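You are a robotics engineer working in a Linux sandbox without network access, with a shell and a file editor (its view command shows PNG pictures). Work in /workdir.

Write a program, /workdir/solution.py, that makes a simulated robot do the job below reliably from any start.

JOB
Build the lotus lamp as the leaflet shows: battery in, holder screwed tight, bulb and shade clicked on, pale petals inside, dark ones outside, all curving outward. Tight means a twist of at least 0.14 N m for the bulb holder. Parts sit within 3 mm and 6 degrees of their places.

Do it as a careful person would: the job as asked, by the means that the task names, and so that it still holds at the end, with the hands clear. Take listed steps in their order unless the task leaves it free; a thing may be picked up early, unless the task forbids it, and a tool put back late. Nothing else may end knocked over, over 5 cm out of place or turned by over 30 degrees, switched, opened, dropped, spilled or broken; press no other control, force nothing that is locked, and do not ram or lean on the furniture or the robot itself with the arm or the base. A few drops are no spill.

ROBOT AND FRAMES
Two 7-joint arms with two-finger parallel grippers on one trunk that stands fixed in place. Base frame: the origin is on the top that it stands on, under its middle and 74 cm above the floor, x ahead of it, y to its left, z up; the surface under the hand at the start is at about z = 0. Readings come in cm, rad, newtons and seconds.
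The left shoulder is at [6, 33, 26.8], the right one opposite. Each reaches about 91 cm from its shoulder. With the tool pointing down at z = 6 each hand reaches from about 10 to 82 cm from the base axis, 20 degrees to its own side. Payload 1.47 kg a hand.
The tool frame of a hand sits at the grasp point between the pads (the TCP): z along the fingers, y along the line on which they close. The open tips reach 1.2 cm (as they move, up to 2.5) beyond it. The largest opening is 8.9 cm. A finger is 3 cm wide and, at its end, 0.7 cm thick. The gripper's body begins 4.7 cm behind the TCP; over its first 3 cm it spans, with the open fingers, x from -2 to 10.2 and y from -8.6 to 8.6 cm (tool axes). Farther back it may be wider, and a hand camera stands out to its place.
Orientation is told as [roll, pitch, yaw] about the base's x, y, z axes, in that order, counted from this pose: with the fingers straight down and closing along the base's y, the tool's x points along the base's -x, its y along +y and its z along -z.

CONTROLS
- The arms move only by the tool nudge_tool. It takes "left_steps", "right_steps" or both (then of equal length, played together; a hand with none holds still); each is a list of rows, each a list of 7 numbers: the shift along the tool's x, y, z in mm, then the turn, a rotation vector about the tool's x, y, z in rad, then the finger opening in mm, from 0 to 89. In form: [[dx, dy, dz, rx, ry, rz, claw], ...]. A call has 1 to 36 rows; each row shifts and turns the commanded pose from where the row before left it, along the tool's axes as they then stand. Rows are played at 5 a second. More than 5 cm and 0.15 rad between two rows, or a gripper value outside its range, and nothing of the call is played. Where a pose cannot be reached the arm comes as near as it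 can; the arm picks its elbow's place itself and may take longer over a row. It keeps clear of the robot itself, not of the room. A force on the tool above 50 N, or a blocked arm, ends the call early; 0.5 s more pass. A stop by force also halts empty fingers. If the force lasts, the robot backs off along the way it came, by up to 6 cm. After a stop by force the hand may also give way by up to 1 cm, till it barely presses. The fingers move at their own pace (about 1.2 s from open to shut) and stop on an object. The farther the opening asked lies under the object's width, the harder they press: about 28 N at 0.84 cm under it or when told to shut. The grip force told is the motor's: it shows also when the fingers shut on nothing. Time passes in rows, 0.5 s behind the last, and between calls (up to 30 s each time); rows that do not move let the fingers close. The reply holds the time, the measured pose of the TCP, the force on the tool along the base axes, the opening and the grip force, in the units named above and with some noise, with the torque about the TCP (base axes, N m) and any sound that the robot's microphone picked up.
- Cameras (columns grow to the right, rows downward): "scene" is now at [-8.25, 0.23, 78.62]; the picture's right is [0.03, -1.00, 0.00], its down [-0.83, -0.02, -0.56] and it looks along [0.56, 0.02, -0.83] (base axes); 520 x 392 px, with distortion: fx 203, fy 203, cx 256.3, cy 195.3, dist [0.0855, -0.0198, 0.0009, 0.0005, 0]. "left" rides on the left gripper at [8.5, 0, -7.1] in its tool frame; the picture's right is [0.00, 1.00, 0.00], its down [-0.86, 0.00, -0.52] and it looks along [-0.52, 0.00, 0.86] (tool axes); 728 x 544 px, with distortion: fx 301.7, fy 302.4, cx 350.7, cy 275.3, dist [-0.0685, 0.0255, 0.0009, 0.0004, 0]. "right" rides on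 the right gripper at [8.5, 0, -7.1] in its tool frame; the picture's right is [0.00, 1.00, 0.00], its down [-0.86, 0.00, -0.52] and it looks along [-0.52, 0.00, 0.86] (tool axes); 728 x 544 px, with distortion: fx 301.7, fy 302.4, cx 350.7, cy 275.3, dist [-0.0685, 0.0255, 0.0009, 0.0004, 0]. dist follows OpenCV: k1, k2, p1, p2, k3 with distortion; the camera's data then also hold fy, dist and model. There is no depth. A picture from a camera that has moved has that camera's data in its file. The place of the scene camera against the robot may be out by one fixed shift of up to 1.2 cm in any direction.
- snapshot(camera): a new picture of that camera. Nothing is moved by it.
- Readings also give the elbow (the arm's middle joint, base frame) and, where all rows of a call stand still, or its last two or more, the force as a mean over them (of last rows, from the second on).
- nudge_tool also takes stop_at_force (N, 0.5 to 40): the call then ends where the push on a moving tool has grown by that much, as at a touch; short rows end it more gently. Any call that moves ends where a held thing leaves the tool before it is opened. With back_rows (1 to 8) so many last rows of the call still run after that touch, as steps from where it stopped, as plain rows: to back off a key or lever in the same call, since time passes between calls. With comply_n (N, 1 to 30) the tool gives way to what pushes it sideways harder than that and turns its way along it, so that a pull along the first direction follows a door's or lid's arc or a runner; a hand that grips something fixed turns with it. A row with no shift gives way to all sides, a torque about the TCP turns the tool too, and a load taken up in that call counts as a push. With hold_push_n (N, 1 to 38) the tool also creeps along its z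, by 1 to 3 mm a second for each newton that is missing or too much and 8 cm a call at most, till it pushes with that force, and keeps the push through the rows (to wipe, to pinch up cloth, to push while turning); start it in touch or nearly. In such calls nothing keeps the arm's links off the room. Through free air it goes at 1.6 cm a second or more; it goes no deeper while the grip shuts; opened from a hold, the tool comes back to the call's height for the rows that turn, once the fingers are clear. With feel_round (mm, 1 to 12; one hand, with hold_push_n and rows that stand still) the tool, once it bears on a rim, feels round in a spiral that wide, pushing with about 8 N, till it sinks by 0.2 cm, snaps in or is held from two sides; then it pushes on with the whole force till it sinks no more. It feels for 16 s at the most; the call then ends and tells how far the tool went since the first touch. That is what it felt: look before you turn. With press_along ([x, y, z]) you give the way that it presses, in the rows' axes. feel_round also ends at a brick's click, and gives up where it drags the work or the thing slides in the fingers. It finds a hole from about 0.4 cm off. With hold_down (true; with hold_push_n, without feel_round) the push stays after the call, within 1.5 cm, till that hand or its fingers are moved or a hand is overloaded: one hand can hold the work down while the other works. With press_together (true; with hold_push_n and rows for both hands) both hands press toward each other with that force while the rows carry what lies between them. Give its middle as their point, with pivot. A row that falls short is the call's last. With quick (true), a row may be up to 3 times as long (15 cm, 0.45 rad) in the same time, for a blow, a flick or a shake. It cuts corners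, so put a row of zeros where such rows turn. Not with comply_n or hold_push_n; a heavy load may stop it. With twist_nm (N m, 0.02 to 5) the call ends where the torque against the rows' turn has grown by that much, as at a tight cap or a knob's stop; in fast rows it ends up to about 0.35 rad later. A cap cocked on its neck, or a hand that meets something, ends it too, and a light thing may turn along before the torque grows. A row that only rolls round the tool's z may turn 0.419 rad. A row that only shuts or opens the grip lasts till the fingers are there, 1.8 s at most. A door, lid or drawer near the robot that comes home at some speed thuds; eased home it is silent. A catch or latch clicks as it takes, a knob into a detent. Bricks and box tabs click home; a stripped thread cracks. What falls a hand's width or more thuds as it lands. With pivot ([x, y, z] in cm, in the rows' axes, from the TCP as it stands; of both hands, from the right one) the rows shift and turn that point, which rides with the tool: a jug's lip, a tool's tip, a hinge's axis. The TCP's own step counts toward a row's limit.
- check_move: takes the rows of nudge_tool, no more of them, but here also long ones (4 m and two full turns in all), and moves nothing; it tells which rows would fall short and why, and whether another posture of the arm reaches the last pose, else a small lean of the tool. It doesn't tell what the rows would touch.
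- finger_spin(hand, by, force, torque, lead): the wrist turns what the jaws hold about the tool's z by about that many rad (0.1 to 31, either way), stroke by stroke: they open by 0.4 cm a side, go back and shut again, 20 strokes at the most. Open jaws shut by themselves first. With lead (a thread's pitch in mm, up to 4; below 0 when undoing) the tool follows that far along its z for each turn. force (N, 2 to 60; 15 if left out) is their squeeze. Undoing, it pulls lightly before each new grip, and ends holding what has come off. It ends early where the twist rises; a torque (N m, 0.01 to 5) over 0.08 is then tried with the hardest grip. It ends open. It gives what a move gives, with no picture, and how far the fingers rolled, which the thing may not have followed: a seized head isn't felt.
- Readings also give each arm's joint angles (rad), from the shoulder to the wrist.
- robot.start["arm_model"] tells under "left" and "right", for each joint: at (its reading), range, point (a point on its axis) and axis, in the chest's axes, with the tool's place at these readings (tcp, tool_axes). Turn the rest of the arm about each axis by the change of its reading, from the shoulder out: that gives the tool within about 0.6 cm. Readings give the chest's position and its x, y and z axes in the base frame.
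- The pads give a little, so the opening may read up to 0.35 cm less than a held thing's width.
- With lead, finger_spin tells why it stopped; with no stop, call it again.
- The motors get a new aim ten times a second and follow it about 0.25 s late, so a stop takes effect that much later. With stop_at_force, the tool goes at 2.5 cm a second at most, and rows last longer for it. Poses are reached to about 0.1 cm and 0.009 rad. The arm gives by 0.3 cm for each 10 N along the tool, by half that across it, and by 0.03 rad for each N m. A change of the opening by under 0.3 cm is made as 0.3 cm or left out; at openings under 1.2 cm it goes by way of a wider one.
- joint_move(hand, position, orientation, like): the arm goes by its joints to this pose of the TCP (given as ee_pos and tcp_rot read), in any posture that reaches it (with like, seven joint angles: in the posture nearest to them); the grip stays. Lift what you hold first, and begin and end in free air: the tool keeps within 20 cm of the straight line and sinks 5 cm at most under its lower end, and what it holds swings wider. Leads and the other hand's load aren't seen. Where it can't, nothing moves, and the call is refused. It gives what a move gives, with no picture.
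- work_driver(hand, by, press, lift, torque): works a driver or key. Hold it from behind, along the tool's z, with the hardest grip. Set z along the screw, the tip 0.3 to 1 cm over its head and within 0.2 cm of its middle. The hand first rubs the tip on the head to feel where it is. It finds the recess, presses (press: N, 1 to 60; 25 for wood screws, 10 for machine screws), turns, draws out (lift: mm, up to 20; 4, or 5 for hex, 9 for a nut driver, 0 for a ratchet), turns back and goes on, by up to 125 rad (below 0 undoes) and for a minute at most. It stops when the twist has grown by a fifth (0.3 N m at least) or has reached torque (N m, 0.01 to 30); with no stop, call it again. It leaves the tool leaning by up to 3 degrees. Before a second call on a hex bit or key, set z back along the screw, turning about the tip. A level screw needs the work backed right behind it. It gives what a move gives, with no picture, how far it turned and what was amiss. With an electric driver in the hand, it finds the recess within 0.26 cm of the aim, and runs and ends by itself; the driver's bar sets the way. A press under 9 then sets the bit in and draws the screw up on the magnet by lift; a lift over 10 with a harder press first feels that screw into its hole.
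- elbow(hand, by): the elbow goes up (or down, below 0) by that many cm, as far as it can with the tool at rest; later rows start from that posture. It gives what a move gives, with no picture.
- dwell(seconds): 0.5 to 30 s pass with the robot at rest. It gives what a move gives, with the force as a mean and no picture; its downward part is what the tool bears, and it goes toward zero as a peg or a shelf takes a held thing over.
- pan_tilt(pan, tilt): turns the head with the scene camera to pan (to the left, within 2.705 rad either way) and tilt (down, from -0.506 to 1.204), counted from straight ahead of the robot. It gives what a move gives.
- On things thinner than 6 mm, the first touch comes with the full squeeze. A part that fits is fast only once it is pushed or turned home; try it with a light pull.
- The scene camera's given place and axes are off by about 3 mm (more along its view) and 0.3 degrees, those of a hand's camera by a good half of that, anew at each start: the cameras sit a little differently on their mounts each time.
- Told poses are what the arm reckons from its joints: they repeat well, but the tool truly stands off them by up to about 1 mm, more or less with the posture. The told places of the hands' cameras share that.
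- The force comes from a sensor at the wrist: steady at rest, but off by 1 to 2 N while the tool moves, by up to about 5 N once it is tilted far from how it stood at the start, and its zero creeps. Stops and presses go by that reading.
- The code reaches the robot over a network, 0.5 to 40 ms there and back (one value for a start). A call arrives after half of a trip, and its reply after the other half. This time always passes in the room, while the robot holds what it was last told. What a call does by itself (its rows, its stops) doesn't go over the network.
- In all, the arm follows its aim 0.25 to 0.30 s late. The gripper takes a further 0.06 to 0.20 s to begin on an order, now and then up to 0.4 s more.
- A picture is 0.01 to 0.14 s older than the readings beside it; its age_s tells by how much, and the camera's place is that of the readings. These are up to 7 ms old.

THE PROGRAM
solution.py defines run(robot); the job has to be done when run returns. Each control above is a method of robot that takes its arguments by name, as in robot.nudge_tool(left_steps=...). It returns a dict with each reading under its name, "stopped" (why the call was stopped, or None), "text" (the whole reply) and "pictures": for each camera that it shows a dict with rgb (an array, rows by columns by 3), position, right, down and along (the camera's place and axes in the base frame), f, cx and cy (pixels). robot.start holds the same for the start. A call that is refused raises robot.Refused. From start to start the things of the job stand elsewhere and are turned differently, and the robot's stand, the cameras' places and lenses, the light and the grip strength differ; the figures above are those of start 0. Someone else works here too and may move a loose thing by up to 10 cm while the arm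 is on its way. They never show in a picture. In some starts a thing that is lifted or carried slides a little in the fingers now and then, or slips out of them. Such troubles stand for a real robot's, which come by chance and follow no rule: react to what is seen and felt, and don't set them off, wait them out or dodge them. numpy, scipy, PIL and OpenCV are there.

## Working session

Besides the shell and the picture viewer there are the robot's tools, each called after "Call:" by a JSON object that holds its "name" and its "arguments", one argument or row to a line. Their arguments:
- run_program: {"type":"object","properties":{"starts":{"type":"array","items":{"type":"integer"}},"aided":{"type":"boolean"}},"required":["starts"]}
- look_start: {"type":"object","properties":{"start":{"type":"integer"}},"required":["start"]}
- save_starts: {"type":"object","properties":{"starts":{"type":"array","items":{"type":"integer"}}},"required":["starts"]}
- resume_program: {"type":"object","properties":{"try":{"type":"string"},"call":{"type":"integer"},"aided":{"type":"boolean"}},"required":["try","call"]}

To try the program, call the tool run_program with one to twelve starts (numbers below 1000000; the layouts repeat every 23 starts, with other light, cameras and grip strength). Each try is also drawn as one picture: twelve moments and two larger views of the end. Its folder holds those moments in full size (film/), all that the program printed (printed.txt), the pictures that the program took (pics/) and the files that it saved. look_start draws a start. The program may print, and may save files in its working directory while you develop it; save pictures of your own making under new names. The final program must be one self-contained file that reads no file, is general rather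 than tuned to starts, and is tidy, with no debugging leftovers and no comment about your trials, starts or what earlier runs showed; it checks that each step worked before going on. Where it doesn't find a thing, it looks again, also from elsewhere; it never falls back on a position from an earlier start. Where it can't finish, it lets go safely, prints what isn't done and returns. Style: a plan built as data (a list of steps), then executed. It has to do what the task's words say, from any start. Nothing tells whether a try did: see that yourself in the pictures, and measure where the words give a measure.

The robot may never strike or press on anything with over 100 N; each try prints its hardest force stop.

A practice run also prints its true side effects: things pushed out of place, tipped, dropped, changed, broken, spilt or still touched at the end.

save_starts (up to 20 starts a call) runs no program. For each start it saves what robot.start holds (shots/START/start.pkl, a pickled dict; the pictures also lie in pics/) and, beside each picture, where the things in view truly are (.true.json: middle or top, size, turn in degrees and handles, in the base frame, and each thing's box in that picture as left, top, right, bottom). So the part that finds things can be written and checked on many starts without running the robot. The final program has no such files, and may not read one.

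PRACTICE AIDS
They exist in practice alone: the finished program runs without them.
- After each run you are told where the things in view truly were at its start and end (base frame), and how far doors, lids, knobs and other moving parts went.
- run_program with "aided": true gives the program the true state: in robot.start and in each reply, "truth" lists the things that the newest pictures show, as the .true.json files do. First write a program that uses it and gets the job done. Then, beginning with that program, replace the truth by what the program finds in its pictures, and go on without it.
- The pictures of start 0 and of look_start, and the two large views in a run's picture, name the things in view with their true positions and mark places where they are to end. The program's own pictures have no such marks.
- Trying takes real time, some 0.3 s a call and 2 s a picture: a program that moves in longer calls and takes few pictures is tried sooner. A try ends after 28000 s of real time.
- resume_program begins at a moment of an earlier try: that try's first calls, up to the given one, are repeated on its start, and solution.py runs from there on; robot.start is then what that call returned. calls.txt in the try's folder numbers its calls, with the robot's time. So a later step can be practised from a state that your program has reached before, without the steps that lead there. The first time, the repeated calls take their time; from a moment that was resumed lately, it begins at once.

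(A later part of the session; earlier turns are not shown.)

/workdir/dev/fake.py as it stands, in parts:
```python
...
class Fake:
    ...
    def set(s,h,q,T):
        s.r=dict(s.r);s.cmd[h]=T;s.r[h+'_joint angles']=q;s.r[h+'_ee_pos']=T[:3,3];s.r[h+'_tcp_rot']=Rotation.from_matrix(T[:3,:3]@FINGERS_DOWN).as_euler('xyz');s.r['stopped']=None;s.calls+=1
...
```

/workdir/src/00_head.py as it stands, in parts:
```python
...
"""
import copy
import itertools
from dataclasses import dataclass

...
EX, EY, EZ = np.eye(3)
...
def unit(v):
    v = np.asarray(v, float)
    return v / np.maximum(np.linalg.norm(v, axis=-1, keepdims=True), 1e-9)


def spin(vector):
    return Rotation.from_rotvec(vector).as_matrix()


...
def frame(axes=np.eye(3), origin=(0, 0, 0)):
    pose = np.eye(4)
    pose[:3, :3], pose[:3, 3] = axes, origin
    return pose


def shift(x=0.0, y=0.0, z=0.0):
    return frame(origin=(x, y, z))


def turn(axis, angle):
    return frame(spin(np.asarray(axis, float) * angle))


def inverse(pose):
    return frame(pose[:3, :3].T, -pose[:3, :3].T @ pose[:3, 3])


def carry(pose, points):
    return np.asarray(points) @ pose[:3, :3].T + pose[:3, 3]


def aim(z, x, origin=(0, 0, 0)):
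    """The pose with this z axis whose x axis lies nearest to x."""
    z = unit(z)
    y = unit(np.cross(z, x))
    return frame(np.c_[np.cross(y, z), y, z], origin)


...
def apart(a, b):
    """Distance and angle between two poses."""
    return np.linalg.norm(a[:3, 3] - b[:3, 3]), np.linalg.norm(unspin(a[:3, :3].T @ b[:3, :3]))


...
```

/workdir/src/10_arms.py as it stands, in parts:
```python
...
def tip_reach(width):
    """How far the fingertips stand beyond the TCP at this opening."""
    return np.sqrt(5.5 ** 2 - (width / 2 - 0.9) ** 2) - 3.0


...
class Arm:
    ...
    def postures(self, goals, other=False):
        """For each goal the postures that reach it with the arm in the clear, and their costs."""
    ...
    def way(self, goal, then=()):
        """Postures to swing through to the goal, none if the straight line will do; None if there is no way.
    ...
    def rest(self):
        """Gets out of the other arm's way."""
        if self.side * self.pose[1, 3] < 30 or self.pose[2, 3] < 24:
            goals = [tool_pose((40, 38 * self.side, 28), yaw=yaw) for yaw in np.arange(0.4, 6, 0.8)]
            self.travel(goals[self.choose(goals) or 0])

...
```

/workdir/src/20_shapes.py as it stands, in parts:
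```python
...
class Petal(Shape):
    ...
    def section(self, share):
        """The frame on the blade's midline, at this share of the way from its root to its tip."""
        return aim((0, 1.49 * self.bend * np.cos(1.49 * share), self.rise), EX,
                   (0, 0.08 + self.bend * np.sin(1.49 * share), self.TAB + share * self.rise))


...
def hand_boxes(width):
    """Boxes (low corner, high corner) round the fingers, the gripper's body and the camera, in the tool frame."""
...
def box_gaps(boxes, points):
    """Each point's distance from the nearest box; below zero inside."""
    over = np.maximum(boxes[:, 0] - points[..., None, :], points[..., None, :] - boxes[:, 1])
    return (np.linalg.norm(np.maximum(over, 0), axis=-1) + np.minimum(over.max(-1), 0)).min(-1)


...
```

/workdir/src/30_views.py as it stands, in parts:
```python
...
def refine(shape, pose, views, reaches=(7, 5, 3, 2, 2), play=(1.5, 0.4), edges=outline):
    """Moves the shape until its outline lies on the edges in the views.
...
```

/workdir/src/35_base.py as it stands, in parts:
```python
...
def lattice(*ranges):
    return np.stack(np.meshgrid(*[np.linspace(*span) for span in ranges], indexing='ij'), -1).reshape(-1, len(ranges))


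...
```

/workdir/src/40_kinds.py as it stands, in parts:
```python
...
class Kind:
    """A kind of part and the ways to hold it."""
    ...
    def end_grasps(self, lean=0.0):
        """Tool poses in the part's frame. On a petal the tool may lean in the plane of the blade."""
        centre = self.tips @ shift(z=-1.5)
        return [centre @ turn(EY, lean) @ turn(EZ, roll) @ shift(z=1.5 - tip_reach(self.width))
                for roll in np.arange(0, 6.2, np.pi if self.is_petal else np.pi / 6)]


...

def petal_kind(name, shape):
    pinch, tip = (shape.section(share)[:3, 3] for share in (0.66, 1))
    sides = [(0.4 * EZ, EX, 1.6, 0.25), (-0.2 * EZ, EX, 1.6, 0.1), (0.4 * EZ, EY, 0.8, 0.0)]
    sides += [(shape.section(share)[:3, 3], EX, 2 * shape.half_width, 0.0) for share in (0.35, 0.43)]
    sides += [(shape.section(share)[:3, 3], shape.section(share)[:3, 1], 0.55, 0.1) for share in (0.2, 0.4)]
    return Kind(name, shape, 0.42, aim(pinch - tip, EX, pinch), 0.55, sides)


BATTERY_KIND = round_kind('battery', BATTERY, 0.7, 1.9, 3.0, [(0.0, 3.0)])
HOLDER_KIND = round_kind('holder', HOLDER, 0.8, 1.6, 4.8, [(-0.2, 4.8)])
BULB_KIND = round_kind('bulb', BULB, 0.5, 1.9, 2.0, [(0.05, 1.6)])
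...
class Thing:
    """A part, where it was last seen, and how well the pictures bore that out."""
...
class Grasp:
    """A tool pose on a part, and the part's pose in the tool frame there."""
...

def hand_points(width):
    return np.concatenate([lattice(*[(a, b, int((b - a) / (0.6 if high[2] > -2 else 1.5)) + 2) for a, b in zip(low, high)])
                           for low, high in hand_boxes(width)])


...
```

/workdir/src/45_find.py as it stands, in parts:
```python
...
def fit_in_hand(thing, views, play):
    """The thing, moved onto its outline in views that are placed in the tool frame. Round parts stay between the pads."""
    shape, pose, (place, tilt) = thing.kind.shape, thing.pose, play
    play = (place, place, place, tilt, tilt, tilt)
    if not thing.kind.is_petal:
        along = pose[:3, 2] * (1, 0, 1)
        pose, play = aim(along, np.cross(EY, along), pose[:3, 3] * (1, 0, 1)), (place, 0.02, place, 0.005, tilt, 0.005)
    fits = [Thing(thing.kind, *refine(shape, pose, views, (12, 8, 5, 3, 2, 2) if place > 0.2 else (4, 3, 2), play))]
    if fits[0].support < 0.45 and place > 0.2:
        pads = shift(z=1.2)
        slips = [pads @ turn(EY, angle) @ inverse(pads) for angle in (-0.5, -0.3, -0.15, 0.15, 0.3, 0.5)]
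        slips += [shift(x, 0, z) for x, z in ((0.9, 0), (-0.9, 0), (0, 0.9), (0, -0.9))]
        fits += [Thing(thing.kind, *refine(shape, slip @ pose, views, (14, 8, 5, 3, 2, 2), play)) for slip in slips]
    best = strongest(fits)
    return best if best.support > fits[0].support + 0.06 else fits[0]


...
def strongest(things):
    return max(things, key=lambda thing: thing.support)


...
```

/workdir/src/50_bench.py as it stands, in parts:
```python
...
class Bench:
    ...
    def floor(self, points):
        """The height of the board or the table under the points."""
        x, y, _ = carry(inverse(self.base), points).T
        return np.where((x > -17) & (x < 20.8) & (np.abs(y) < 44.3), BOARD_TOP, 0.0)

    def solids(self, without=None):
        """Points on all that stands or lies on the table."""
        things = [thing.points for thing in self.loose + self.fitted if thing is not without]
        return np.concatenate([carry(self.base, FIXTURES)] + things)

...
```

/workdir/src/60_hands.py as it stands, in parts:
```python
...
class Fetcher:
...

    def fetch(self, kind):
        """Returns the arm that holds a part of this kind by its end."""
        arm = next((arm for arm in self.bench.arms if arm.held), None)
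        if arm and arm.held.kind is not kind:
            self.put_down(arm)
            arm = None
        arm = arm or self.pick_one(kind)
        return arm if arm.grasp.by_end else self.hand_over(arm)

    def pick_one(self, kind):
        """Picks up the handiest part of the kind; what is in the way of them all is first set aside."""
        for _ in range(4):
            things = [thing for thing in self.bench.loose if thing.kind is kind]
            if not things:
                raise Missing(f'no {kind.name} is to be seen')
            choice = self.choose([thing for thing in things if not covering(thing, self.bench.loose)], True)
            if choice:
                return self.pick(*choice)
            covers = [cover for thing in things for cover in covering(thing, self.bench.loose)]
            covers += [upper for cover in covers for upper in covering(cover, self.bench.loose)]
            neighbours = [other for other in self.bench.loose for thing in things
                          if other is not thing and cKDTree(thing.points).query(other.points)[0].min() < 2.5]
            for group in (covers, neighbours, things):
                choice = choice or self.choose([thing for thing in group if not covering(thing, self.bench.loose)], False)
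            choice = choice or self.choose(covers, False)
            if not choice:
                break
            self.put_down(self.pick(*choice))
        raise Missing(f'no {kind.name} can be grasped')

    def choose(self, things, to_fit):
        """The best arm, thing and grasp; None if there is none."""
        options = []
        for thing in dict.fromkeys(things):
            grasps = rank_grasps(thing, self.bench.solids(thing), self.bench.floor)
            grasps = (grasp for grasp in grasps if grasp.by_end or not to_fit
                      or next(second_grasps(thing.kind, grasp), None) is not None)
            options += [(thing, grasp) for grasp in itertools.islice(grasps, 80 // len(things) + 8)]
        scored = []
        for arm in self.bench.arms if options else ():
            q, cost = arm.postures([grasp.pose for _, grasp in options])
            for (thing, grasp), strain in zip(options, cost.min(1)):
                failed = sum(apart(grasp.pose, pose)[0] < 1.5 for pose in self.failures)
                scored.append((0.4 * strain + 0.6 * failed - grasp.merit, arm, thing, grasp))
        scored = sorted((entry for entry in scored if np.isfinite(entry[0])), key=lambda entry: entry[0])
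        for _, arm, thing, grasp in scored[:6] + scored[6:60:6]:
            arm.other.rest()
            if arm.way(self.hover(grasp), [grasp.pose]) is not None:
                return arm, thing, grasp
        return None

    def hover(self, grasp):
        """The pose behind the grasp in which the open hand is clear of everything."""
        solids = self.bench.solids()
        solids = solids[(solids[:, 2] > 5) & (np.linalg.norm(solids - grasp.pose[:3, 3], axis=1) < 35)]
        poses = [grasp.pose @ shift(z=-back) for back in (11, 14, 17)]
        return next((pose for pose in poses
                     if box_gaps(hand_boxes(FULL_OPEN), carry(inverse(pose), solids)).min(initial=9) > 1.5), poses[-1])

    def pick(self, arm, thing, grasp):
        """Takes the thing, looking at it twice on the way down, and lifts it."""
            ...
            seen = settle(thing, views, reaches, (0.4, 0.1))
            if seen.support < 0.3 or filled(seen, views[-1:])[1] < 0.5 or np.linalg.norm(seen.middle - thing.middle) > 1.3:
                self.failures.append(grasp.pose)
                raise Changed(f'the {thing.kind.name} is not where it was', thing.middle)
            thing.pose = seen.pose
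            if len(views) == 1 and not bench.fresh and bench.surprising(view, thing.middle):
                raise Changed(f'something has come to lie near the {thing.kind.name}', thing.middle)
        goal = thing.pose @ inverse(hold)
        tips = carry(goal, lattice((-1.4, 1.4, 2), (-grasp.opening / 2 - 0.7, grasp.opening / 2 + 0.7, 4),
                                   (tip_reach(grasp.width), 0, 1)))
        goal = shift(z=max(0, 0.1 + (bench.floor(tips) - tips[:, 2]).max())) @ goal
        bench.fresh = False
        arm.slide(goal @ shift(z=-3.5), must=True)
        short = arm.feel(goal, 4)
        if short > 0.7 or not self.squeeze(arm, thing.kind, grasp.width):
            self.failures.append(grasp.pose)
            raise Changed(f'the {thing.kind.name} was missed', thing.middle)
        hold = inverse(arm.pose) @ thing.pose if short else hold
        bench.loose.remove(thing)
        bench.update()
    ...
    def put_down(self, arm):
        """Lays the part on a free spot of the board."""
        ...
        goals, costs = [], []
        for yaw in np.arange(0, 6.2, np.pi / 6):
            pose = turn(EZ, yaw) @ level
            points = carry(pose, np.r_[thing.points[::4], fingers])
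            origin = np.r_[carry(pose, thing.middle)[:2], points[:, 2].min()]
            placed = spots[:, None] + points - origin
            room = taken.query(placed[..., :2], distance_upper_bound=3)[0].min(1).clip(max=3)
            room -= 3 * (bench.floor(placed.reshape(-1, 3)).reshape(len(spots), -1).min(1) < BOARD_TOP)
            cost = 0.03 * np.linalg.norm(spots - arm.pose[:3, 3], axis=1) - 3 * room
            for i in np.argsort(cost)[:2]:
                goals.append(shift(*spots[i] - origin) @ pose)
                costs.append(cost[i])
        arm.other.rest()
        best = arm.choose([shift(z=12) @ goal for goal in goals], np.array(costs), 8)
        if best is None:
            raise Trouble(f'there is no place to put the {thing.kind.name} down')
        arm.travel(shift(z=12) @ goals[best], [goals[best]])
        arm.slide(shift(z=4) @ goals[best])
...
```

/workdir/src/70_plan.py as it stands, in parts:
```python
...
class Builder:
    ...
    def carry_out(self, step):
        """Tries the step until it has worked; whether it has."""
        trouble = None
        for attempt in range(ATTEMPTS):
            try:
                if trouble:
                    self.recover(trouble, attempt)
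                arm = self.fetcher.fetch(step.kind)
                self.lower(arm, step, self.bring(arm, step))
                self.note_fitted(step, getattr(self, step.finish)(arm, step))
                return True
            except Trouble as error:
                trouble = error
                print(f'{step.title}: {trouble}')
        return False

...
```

View /workdir/v/a.png

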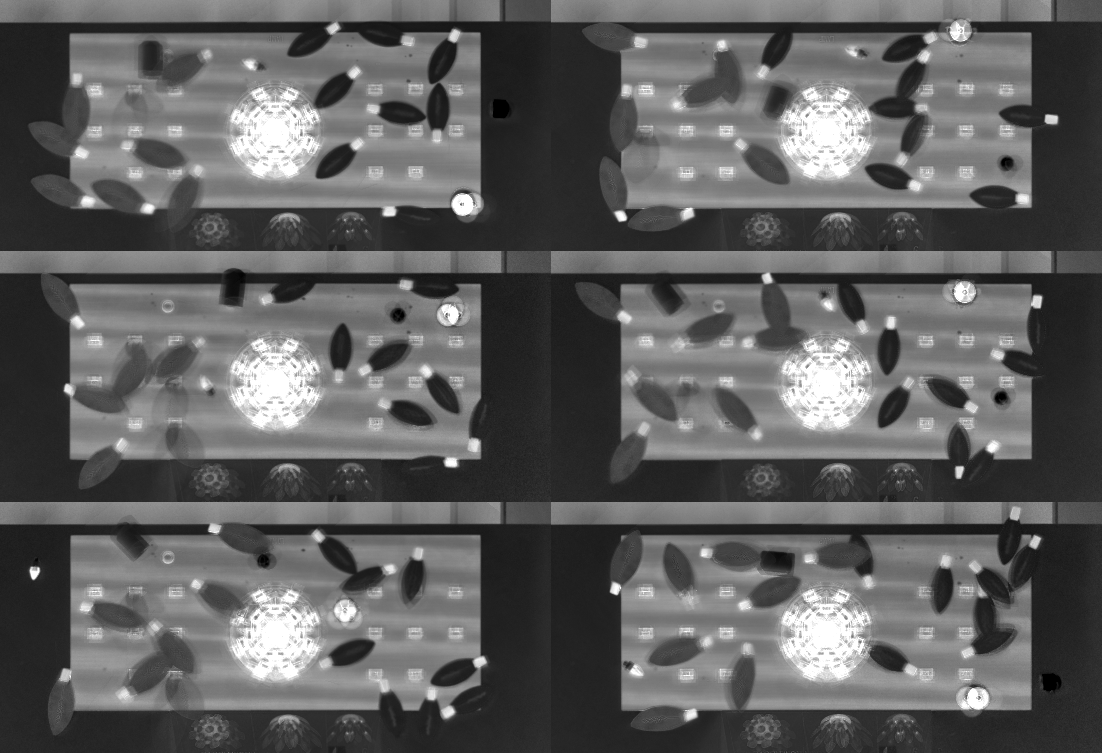

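```bash
cd /workdir && python3 - <<'E'
p='src/50_bench.py';s=open(p).read()
s=s.replace("(x > -17) & (x < 20.8) & (np.abs(y) < 44.3)","(x > -15.8) & (x < 19.7) & (np.abs(y) < 41.3)")
open(p,'w').write(s)
p='src/00_head.py';s=open(p).read()
s=s.replace("import copy\n","import copy\nimport functools\n")
open(p,'w').write(s)
p='src/40_kinds.py';s=open(p).read()
a=s.index("def petal_kind");b=s.index("BATTERY_KIND =")
s=s[:a]+'''def petal_kind(name, shape):
    pinch, tip = (shape.section(share)[:3, 3] for share in (0.66, 1))
    sides = [(z * EZ, EX, 1.6, merit) for z, merit in ((0.4, 0.25), (-0.1, 0.1), (-0.6, -0.3))] + [(0.4 * EZ, EY, 0.8, 0.0)]
    sides += [(shape.section(share)[:3, 3], EX, 2 * shape.half_width, merit)
              for share, merit in ((0.22, -0.3), (0.33, 0.0), (0.43, 0.0), (0.6, -0.2))]
    sides += [(shape.section(share)[:3, 3], shape.section(share)[:3, 1], 0.55, 0.1) for share in (0.2, 0.4)]
    return Kind(name, shape, 0.42, aim(pinch - tip, EX, pinch), 0.55, sides)


'''+s[b:]
a=s.index("def hand_points")
s=s[:a]+'''@functools.lru_cache(None)
def hand_points(width):
    return np.concatenate([lattice(*[(a, b, int((b - a) / (0.6 if high[2] > -2 else 1.5)) + 2) for a, b in zip(low, high)])
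                           for low, high in hand_boxes(width)])


def second_grasps(kind, grasp):
    """The end grasps that stay clear of a hand which has this grasp on the part."""
    points = hand_points(round(grasp.width, 1))
    points = points[np.linalg.norm(points - (grasp.hold @ kind.tips)[:3, 3], axis=1) < 12]
    boxes = np.r_[hand_boxes(kind.width), hand_boxes(kind.width + 1.6)]
    return (end for end in kind.end_grasps() if box_gaps(boxes, carry(inverse(grasp.hold @ end), points)).min() > 0.1)


def headroom(tips, width, opening, floor):
    """How far the fingertips, in this frame, are above the floor on their way from the opening to the width."""
    corners = carry(tips, [(x, side * y / 2, 0) for x in (-1.4, 0, 1.4) for side in (-1, 1) for y in (width, opening + 1.4)])
    return (corners[:, 2] - floor(corners)).min()


def closings(pose, axis):
    """Lines on which the fingers may close about a part, each with its cost."""
    if axis is None:
        across = unit(np.cross(pose[:3, 2], EZ))
        return [(spin(angle * pose[:3, 2]) @ across, 0.0) for angle in (0, 0.4, -0.4)]
    exact = pose[:3, :3] @ axis
    level = unit(exact * (1, 1, 0))
    lines = [(exact, 0.0)] + [(unit(exact + share * (level - exact)), 0.7 * share * abs(exact[2]))
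                              for share in (0.5, 1) if 0.08 / share < abs(exact[2]) < 0.6 / share]
    return lines + [(spin(yaw * EZ) @ lines[-1][0], lines[-1][1] + 0.35) for yaw in (0.25, -0.25)]


def grasp_poses(thing, floor):
    """Ways to take the thing as it lies, whatever is around it: the fingertips' frame, the width, and the merit."""
    kind, pose = thing.kind, thing.pose
    if pose[2, 2] > (0.8 if kind.is_petal else 0.95):
        for lean in (0, 0.35, -0.35) if kind.is_petal else (0,):
            ends = kind.end_grasps(lean)
            for end in ends[:len(ends) // 2]:
                yield pose @ end @ shift(z=tip_reach(kind.width)), kind.width, 1.0 - abs(lean), True
        return
    edges = carry(pose, kind.shape.marks)
    for spot, axis, usual, merit in kind.sides:
        for (closing, cost), tilt in itertools.product(closings(pose, axis), (0, 0.3, -0.3, 0.6, -0.6)):
            along = spin(tilt * closing) @ unit(closing[2] * closing - EZ)
            if along[2] > -0.62:
                continue
            axes = aim(along, np.cross(closing, along), carry(pose, spot))
            local = carry(inverse(axes), edges)
            local = local[(np.abs(local[:, 0]) < 1.5) & (local[:, 2] < 1.5)]
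            low, high = local[:, 1].min(), local[:, 1].max()
            if not -0.6 < high - low - usual < 0.4:
                continue
            contact = max(local[np.abs(local[:, 1] - y) < 0.1, 2].mean() for y in (low, high))
            tips = axes @ shift(0, (low + high) / 2, contact)
            deepest = min(1.2, (headroom(tips, high - low, high - low + 1.1, floor) - 0.1) / -along[2])
            for bite in [deepest] * (deepest > 0.15) + [0.4] * (deepest > 0.65):
                yield (tips @ shift(z=bite), high - low,
                       merit - cost + min(bite, 0.8, 3 * bite - 0.7) - 1.2 * (1 + along[2]) - 0.15 * abs(tilt), False)


def rank_grasps(thing, obstacles, floor):
    """The grasps that have room, best first."""
    own, grasps = thing.points, []
    near = obstacles[np.linalg.norm(obstacles - thing.middle, axis=1) < 22]
    for tips, width, merit, by_end in grasp_poses(thing, floor):
        pose = tips @ shift(z=-tip_reach(width))
        shut, back = hand_boxes(width), inverse(pose)
        if not by_end and box_gaps(shut, carry(back, own)).min() < -0.12:
            continue
        local = carry(back, near)
        local = local[(local[:, 2] < 3.3) & (np.abs(local[:, 1]) < width / 2 + 2.8 + 4 * (local[:, 2] < -1.2))
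                      & (np.abs(local[:, 0]) < np.where(local[:, 2] < -3.9, 11.2, 2.3))]
        for flip in (np.eye(4), turn(EZ, np.pi)):
            gaps = []
            for margin in (0.7, 0.4):
                wide = hand_boxes(width + 2 * margin)
                swept = np.stack([np.minimum(shut[:, 0], wide[:, 0]), np.maximum(shut[:, 1], wide[:, 1])], 1)
                swept[:, 0, 2] = -40
                gaps.append((min(margin, box_gaps(swept, carry(flip, local)).min(initial=9)), margin))
                if gaps[-1][0] > 0.4:
                    break
            gap, margin = max(gaps)
            if gap > 0:
                hold = flip @ back @ thing.pose
                in_sight = 0.1 * np.clip(carry(hold, thing.kind.shape.middle)[0], -1, 1)
                grasps.append(Grasp(pose @ flip, hold, width, by_end, width + 2 * margin, merit + 1.6 * gap + in_sight))
    return sorted(grasps, key=lambda grasp: -grasp.merit)


'''
open(p,'w').write(s)

p='src/60_hands.py';s=open(p).read()
a=s.index("    def choose(");b=s.index("    def hover")
s=s[:a]+'''    def choose(self, things, to_fit):
        """The best arm, thing and grasp; None if there is none. Things near the lamp go first, before it grows over them."""
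        bench, scored = self.bench, []
        for rank, thing in enumerate(sorted(set(things), key=lambda thing: np.linalg.norm((thing.middle - bench.base[:3, 3])[:2]))):
            grasps = rank_grasps(thing, bench.solids(thing), bench.floor)
            grasps = (grasp for grasp in grasps[:30] + grasps[30::max(1, len(grasps) // 60)] if grasp.by_end or not to_fit
                      or next(second_grasps(thing.kind, grasp), None) is not None)
            grasps = list(grasps)
            failed = [sum(apart(grasp.pose, pose)[0] < 1.5 for pose in self.failures) for grasp in grasps]
            for arm in bench.arms:
                if grasps and arm.side * thing.middle[1] > -22:
                    strains = arm.postures([grasp.pose for grasp in grasps])[1].min(1)
                    scored += [(grasp.merit - 0.4 * strain - 0.6 * misses - 0.05 * rank + 0.01 * min(arm.side * thing.middle[1], 10),
                                arm, thing, grasp) for grasp, strain, misses in zip(grasps, strains, failed) if np.isfinite(strain)]
            scored.sort(key=lambda entry: -entry[0])
            if scored and scored[0][0] > 1.2:
                choice = self.first_in_reach(scored)
                if choice:
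                    return choice
                scored = []
        return self.first_in_reach(scored)

    def first_in_reach(self, scored):
        for _, arm, thing, grasp in scored[:6] + scored[6:80:5]:
            arm.other.rest()
            if arm.way(self.hover(grasp), [grasp.pose]) is not None:
                return arm, thing, grasp
        return None

'''+s[b:]
s=s.replace('''        tips = carry(goal, lattice((-1.4, 1.4, 2), (-grasp.opening / 2 - 0.7, grasp.opening / 2 + 0.7, 4),
                                   (tip_reach(grasp.width), 0, 1)))
        goal = shift(z=max(0, 0.1 + (bench.floor(tips) - tips[:, 2]).max())) @ goal
''','''        room = headroom(goal @ shift(z=tip_reach(grasp.width)), grasp.width, grasp.opening, bench.floor)
        goal = shift(z=np.clip(0.05 - room, 0, 0.3)) @ goal
''')
s=s.replace('''            cost = 0.03 * np.linalg.norm(spots - arm.pose[:3, 3], axis=1) - 3 * room
''','''            from_lamp = np.linalg.norm(spots - bench.base[:3, 3], axis=1)
            cost = 0.03 * np.linalg.norm(spots - arm.pose[:3, 3], axis=1) - 3 * room - 0.4 * from_lamp.clip(max=21)
''')
s=s.replace('''    def fetch(self, kind):
        """Returns the arm that holds a part of this kind by its end."""
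''','''    def fetch(self, home):
        """Returns the arm that holds a part by its end, of the kind that belongs in this place."""
        kind = home.kind
''')
s=s.replace('''        arm = arm or self.pick_one(kind)
''','''        if not arm:
            self.make_way(home)
            arm = self.pick_one(kind)
''')
s=s.replace('''    def pick_one(''','''    def make_way(self, home):
        """Sets aside the loose parts of other kinds that lie where a part is to be fitted."""
        column = cKDTree(home.points[:, :2])
        for thing in list(self.bench.loose):
            high = thing.points[thing.points[:, 2] > 4.2, :2]
            if thing.kind is not home.kind and thing in self.bench.loose and column.query(high)[0].min(initial=9) < 0.5:
                choice = self.choose([thing], False)
                if choice:
                    self.put_down(self.pick(*choice))

    def pick_one(''')
open(p,'w').write(s)
p='src/70_plan.py';s=open(p).read()
s=s.replace("self.fetcher.fetch(step.kind)","self.fetcher.fetch(Thing(step.kind, self.bench.base @ step.seat))")
open(p,'w').write(s)
p='src/45_find.py';s=open(p).read()
s=s.replace('''    fits = [Thing(thing.kind, *refine(shape, pose, views, (12, 8, 5, 3, 2, 2) if place > 0.2 else (4, 3, 2), play))]
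''','''    fits = [Thing(thing.kind, *refine(shape, pose, views, (12, 8, 5, 3, 2, 2) if place > 0.2 else (4, 3, 2), play))]
    pads, across = shift(z=1.6), pose[:3, 0] * np.sign(pose[1, 0])
    if thing.kind.is_petal and 0.7 < across[1] < 0.99:
        squared = pads @ frame(spin(np.cross(across, EY))) @ inverse(pads) @ pose
        fits.append(Thing(thing.kind, *refine(shape, squared, views, (12, 8, 5, 3, 2, 2), play)))
''').replace('''    if fits[0].support < 0.45 and place > 0.2:
        pads = shift(z=1.2)
''','''    if strongest(fits).support < 0.5 and place > 0.2:
''').replace("return best if best.support > fits[0].support + 0.06 else fits[0]","return best if best.support > fits[0].support + 0.03 else fits[0]")
open(p,'w').write(s)
E
cd dev; (python3 t_plan.py 021_start1 021_start4 021_start7 & python3 t_plan.py v 021_start19;python3 t_plan.py 021_start12 021_start13; wait) 2>&1 | uniq -c
```

```text
      1 Traceback (most recent call last):
      1   File "/workdir/dev/t_plan.py", line 28, in <module>
      1     if not B.carry_out(st):break
      1            ~~~~~~~~~~~^^^^
      1   File "/workdir/src/70_plan.py", line 43, in carry_out
      1     arm = self.fetcher.fetch(Thing(step.kind, self.bench.base @ step.seat))
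      1   File "/workdir/src/60_hands.py", line 18, in fetch
      1     arm = self.pick_one(kind)
      1   File "/workdir/src/60_hands.py", line 37, in pick_one
      1     choice = self.choose([thing for thing in things if not covering(thing, self.bench.loose)], True)
      1   File "/workdir/src/60_hands.py", line 56, in choose
      1     grasps = rank_grasps(thing, bench.solids(thing), bench.floor)
      1   File "/workdir/src/40_kinds.py", line 131, in rank_grasps
      1     for tips, width, merit, by_end in grasp_poses(thing, floor):
      1                                       ~~~~~~~~~~~^^^^^^^^^^^^^^
      1   File "/workdir/src/40_kinds.py", line 122, in grasp_poses
      1     for bite in [deepest] * (deepest > 0.15) + [0.4] * (deepest > 0.65):
      1                 ~~~~~~~~~~^~~~~~~~~~~~~~~~~~
      1 TypeError: can't multiply sequence by non-int of type 'numpy.bool'
      1 Traceback (most recent call last):
      1   File "/workdir/dev/t_plan.py", line 28, in <module>
      1     if not B.carry_out(st):break
      1            ~~~~~~~~~~~^^^^
      1   File "/workdir/src/70_plan.py", line 43, in carry_out
      1     arm = self.fetcher.fetch(Thing(step.kind, self.bench.base @ step.seat))
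      1   File "/workdir/src/60_hands.py", line 18, in fetch
      1     arm = self.pick_one(kind)
      1   File "/workdir/src/60_hands.py", line 37, in pick_one
      1     choice = self.choose([thing for thing in things if not covering(thing, self.bench.loose)], True)
      1   File "/workdir/src/60_hands.py", line 56, in choose
      1     grasps = rank_grasps(thing, bench.solids(thing), bench.floor)
      1   File "/workdir/src/40_kinds.py", line 131, in rank_grasps
      1     for tips, width, merit, by_end in grasp_poses(thing, floor):
      1                                       ~~~~~~~~~~~^^^^^^^^^^^^^^
      1   File "/workdir/src/40_kinds.py", line 122, in grasp_poses
      1     for bite in [deepest] * (deepest > 0.15) + [0.4] * (deepest > 0.65):
      1                 ~~~~~~~~~~^~~~~~~~~~~~~~~~~~
      1 TypeError: can't multiply sequence by non-int of type 'numpy.bool'
      1 Traceback (most recent call last):
      1   File "/workdir/dev/t_plan.py", line 28, in <module>
      1     if not B.carry_out(st):break
      1            ~~~~~~~~~~~^^^^
      1   File "/workdir/src/70_plan.py", line 43, in carry_out
      1     arm = self.fetcher.fetch(Thing(step.kind, self.bench.base @ step.seat))
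      1   File "/workdir/src/60_hands.py", line 18, in fetch
      1     arm = self.pick_one(kind)
      1   File "/workdir/src/60_hands.py", line 37, in pick_one
      1     choice = self.choose([thing for thing in things if not covering(thing, self.bench.loose)], True)
      1   File "/workdir/src/60_hands.py", line 56, in choose
      1     grasps = rank_grasps(thing, bench.solids(thing), bench.floor)
      1   File "/workdir/src/40_kinds.py", line 131, in rank_grasps
      1     for tips, width, merit, by_end in grasp_poses(thing, floor):
      1                                       ~~~~~~~~~~~^^^^^^^^^^^^^^
      1   File "/workdir/src/40_kinds.py", line 122, in grasp_poses
      1     for bite in [deepest] * (deepest > 0.15) + [0.4] * (deepest > 0.65):
      1                 ~~~~~~~~~~^~~~~~~~~~~~~~~~~~
      1 TypeError: can't multiply sequence by non-int of type 'numpy.bool'
```

```bash
cd /workdir; ls; wc -l src/*.py dev/*.py
```

```text
__pycache__
dev
mk.sh
mont.py
pics
runs
shots
solution.py
src
start0
tr.py
v
   103 src/00_head.py
   381 src/10_arms.py
   119 src/20_shapes.py
   196 src/30_views.py
   114 src/35_base.py
   155 src/40_kinds.py
   284 src/45_find.py
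   135 src/50_bench.py
   217 src/60_hands.py
   229 src/70_plan.py
    17 dev/c1.py
    36 dev/devlib.py
    13 dev/e1.py
    27 dev/e2.py
    14 dev/e3.py
    28 dev/e4.py
    39 dev/e5.py
    25 dev/fake.py
    69 dev/lib0.py
    38 dev/m_base.py
    11 dev/m_fing.py
    12 dev/m_fix.py
    12 dev/m_lay.py
    18 dev/m_leaf.py
    18 dev/m_parts.py
    19 dev/m_parts2.py
    64 dev/m_petal.py
    31 dev/m_petal2.py
    22 dev/m_petal3.py
    15 dev/m_petal4.py
    38 dev/meas.py
    16 dev/mont.py
    86 dev/off.py
    14 dev/t_base.py
    13 dev/t_bd.py
    10 dev/t_cal.py
    27 dev/t_col.py
     8 dev/t_f2.py
    12 dev/t_find.py
     9 dev/t_g2.py
    14 dev/t_gr.py
    11 dev/t_hand.py
    28 dev/t_lab.py
    11 dev/t_ov.py
    29 dev/t_plan.py
    15 dev/t_reach.py
     7 dev/t_show.py
     3 dev/tp.py
     8 dev/v1.py
    28 dev/x1.py
     4 dev/x10.py
    42 dev/x2.py
    11 dev/x3.py
    13 dev/x4.py
    13 dev/x5.py
    36 dev/x6.py
    13 dev/x6h.py
    24 dev/x7.py
    13 dev/x8.py
     3 dev/x9.py
    59 dev/xlib.py
  3079 total
```

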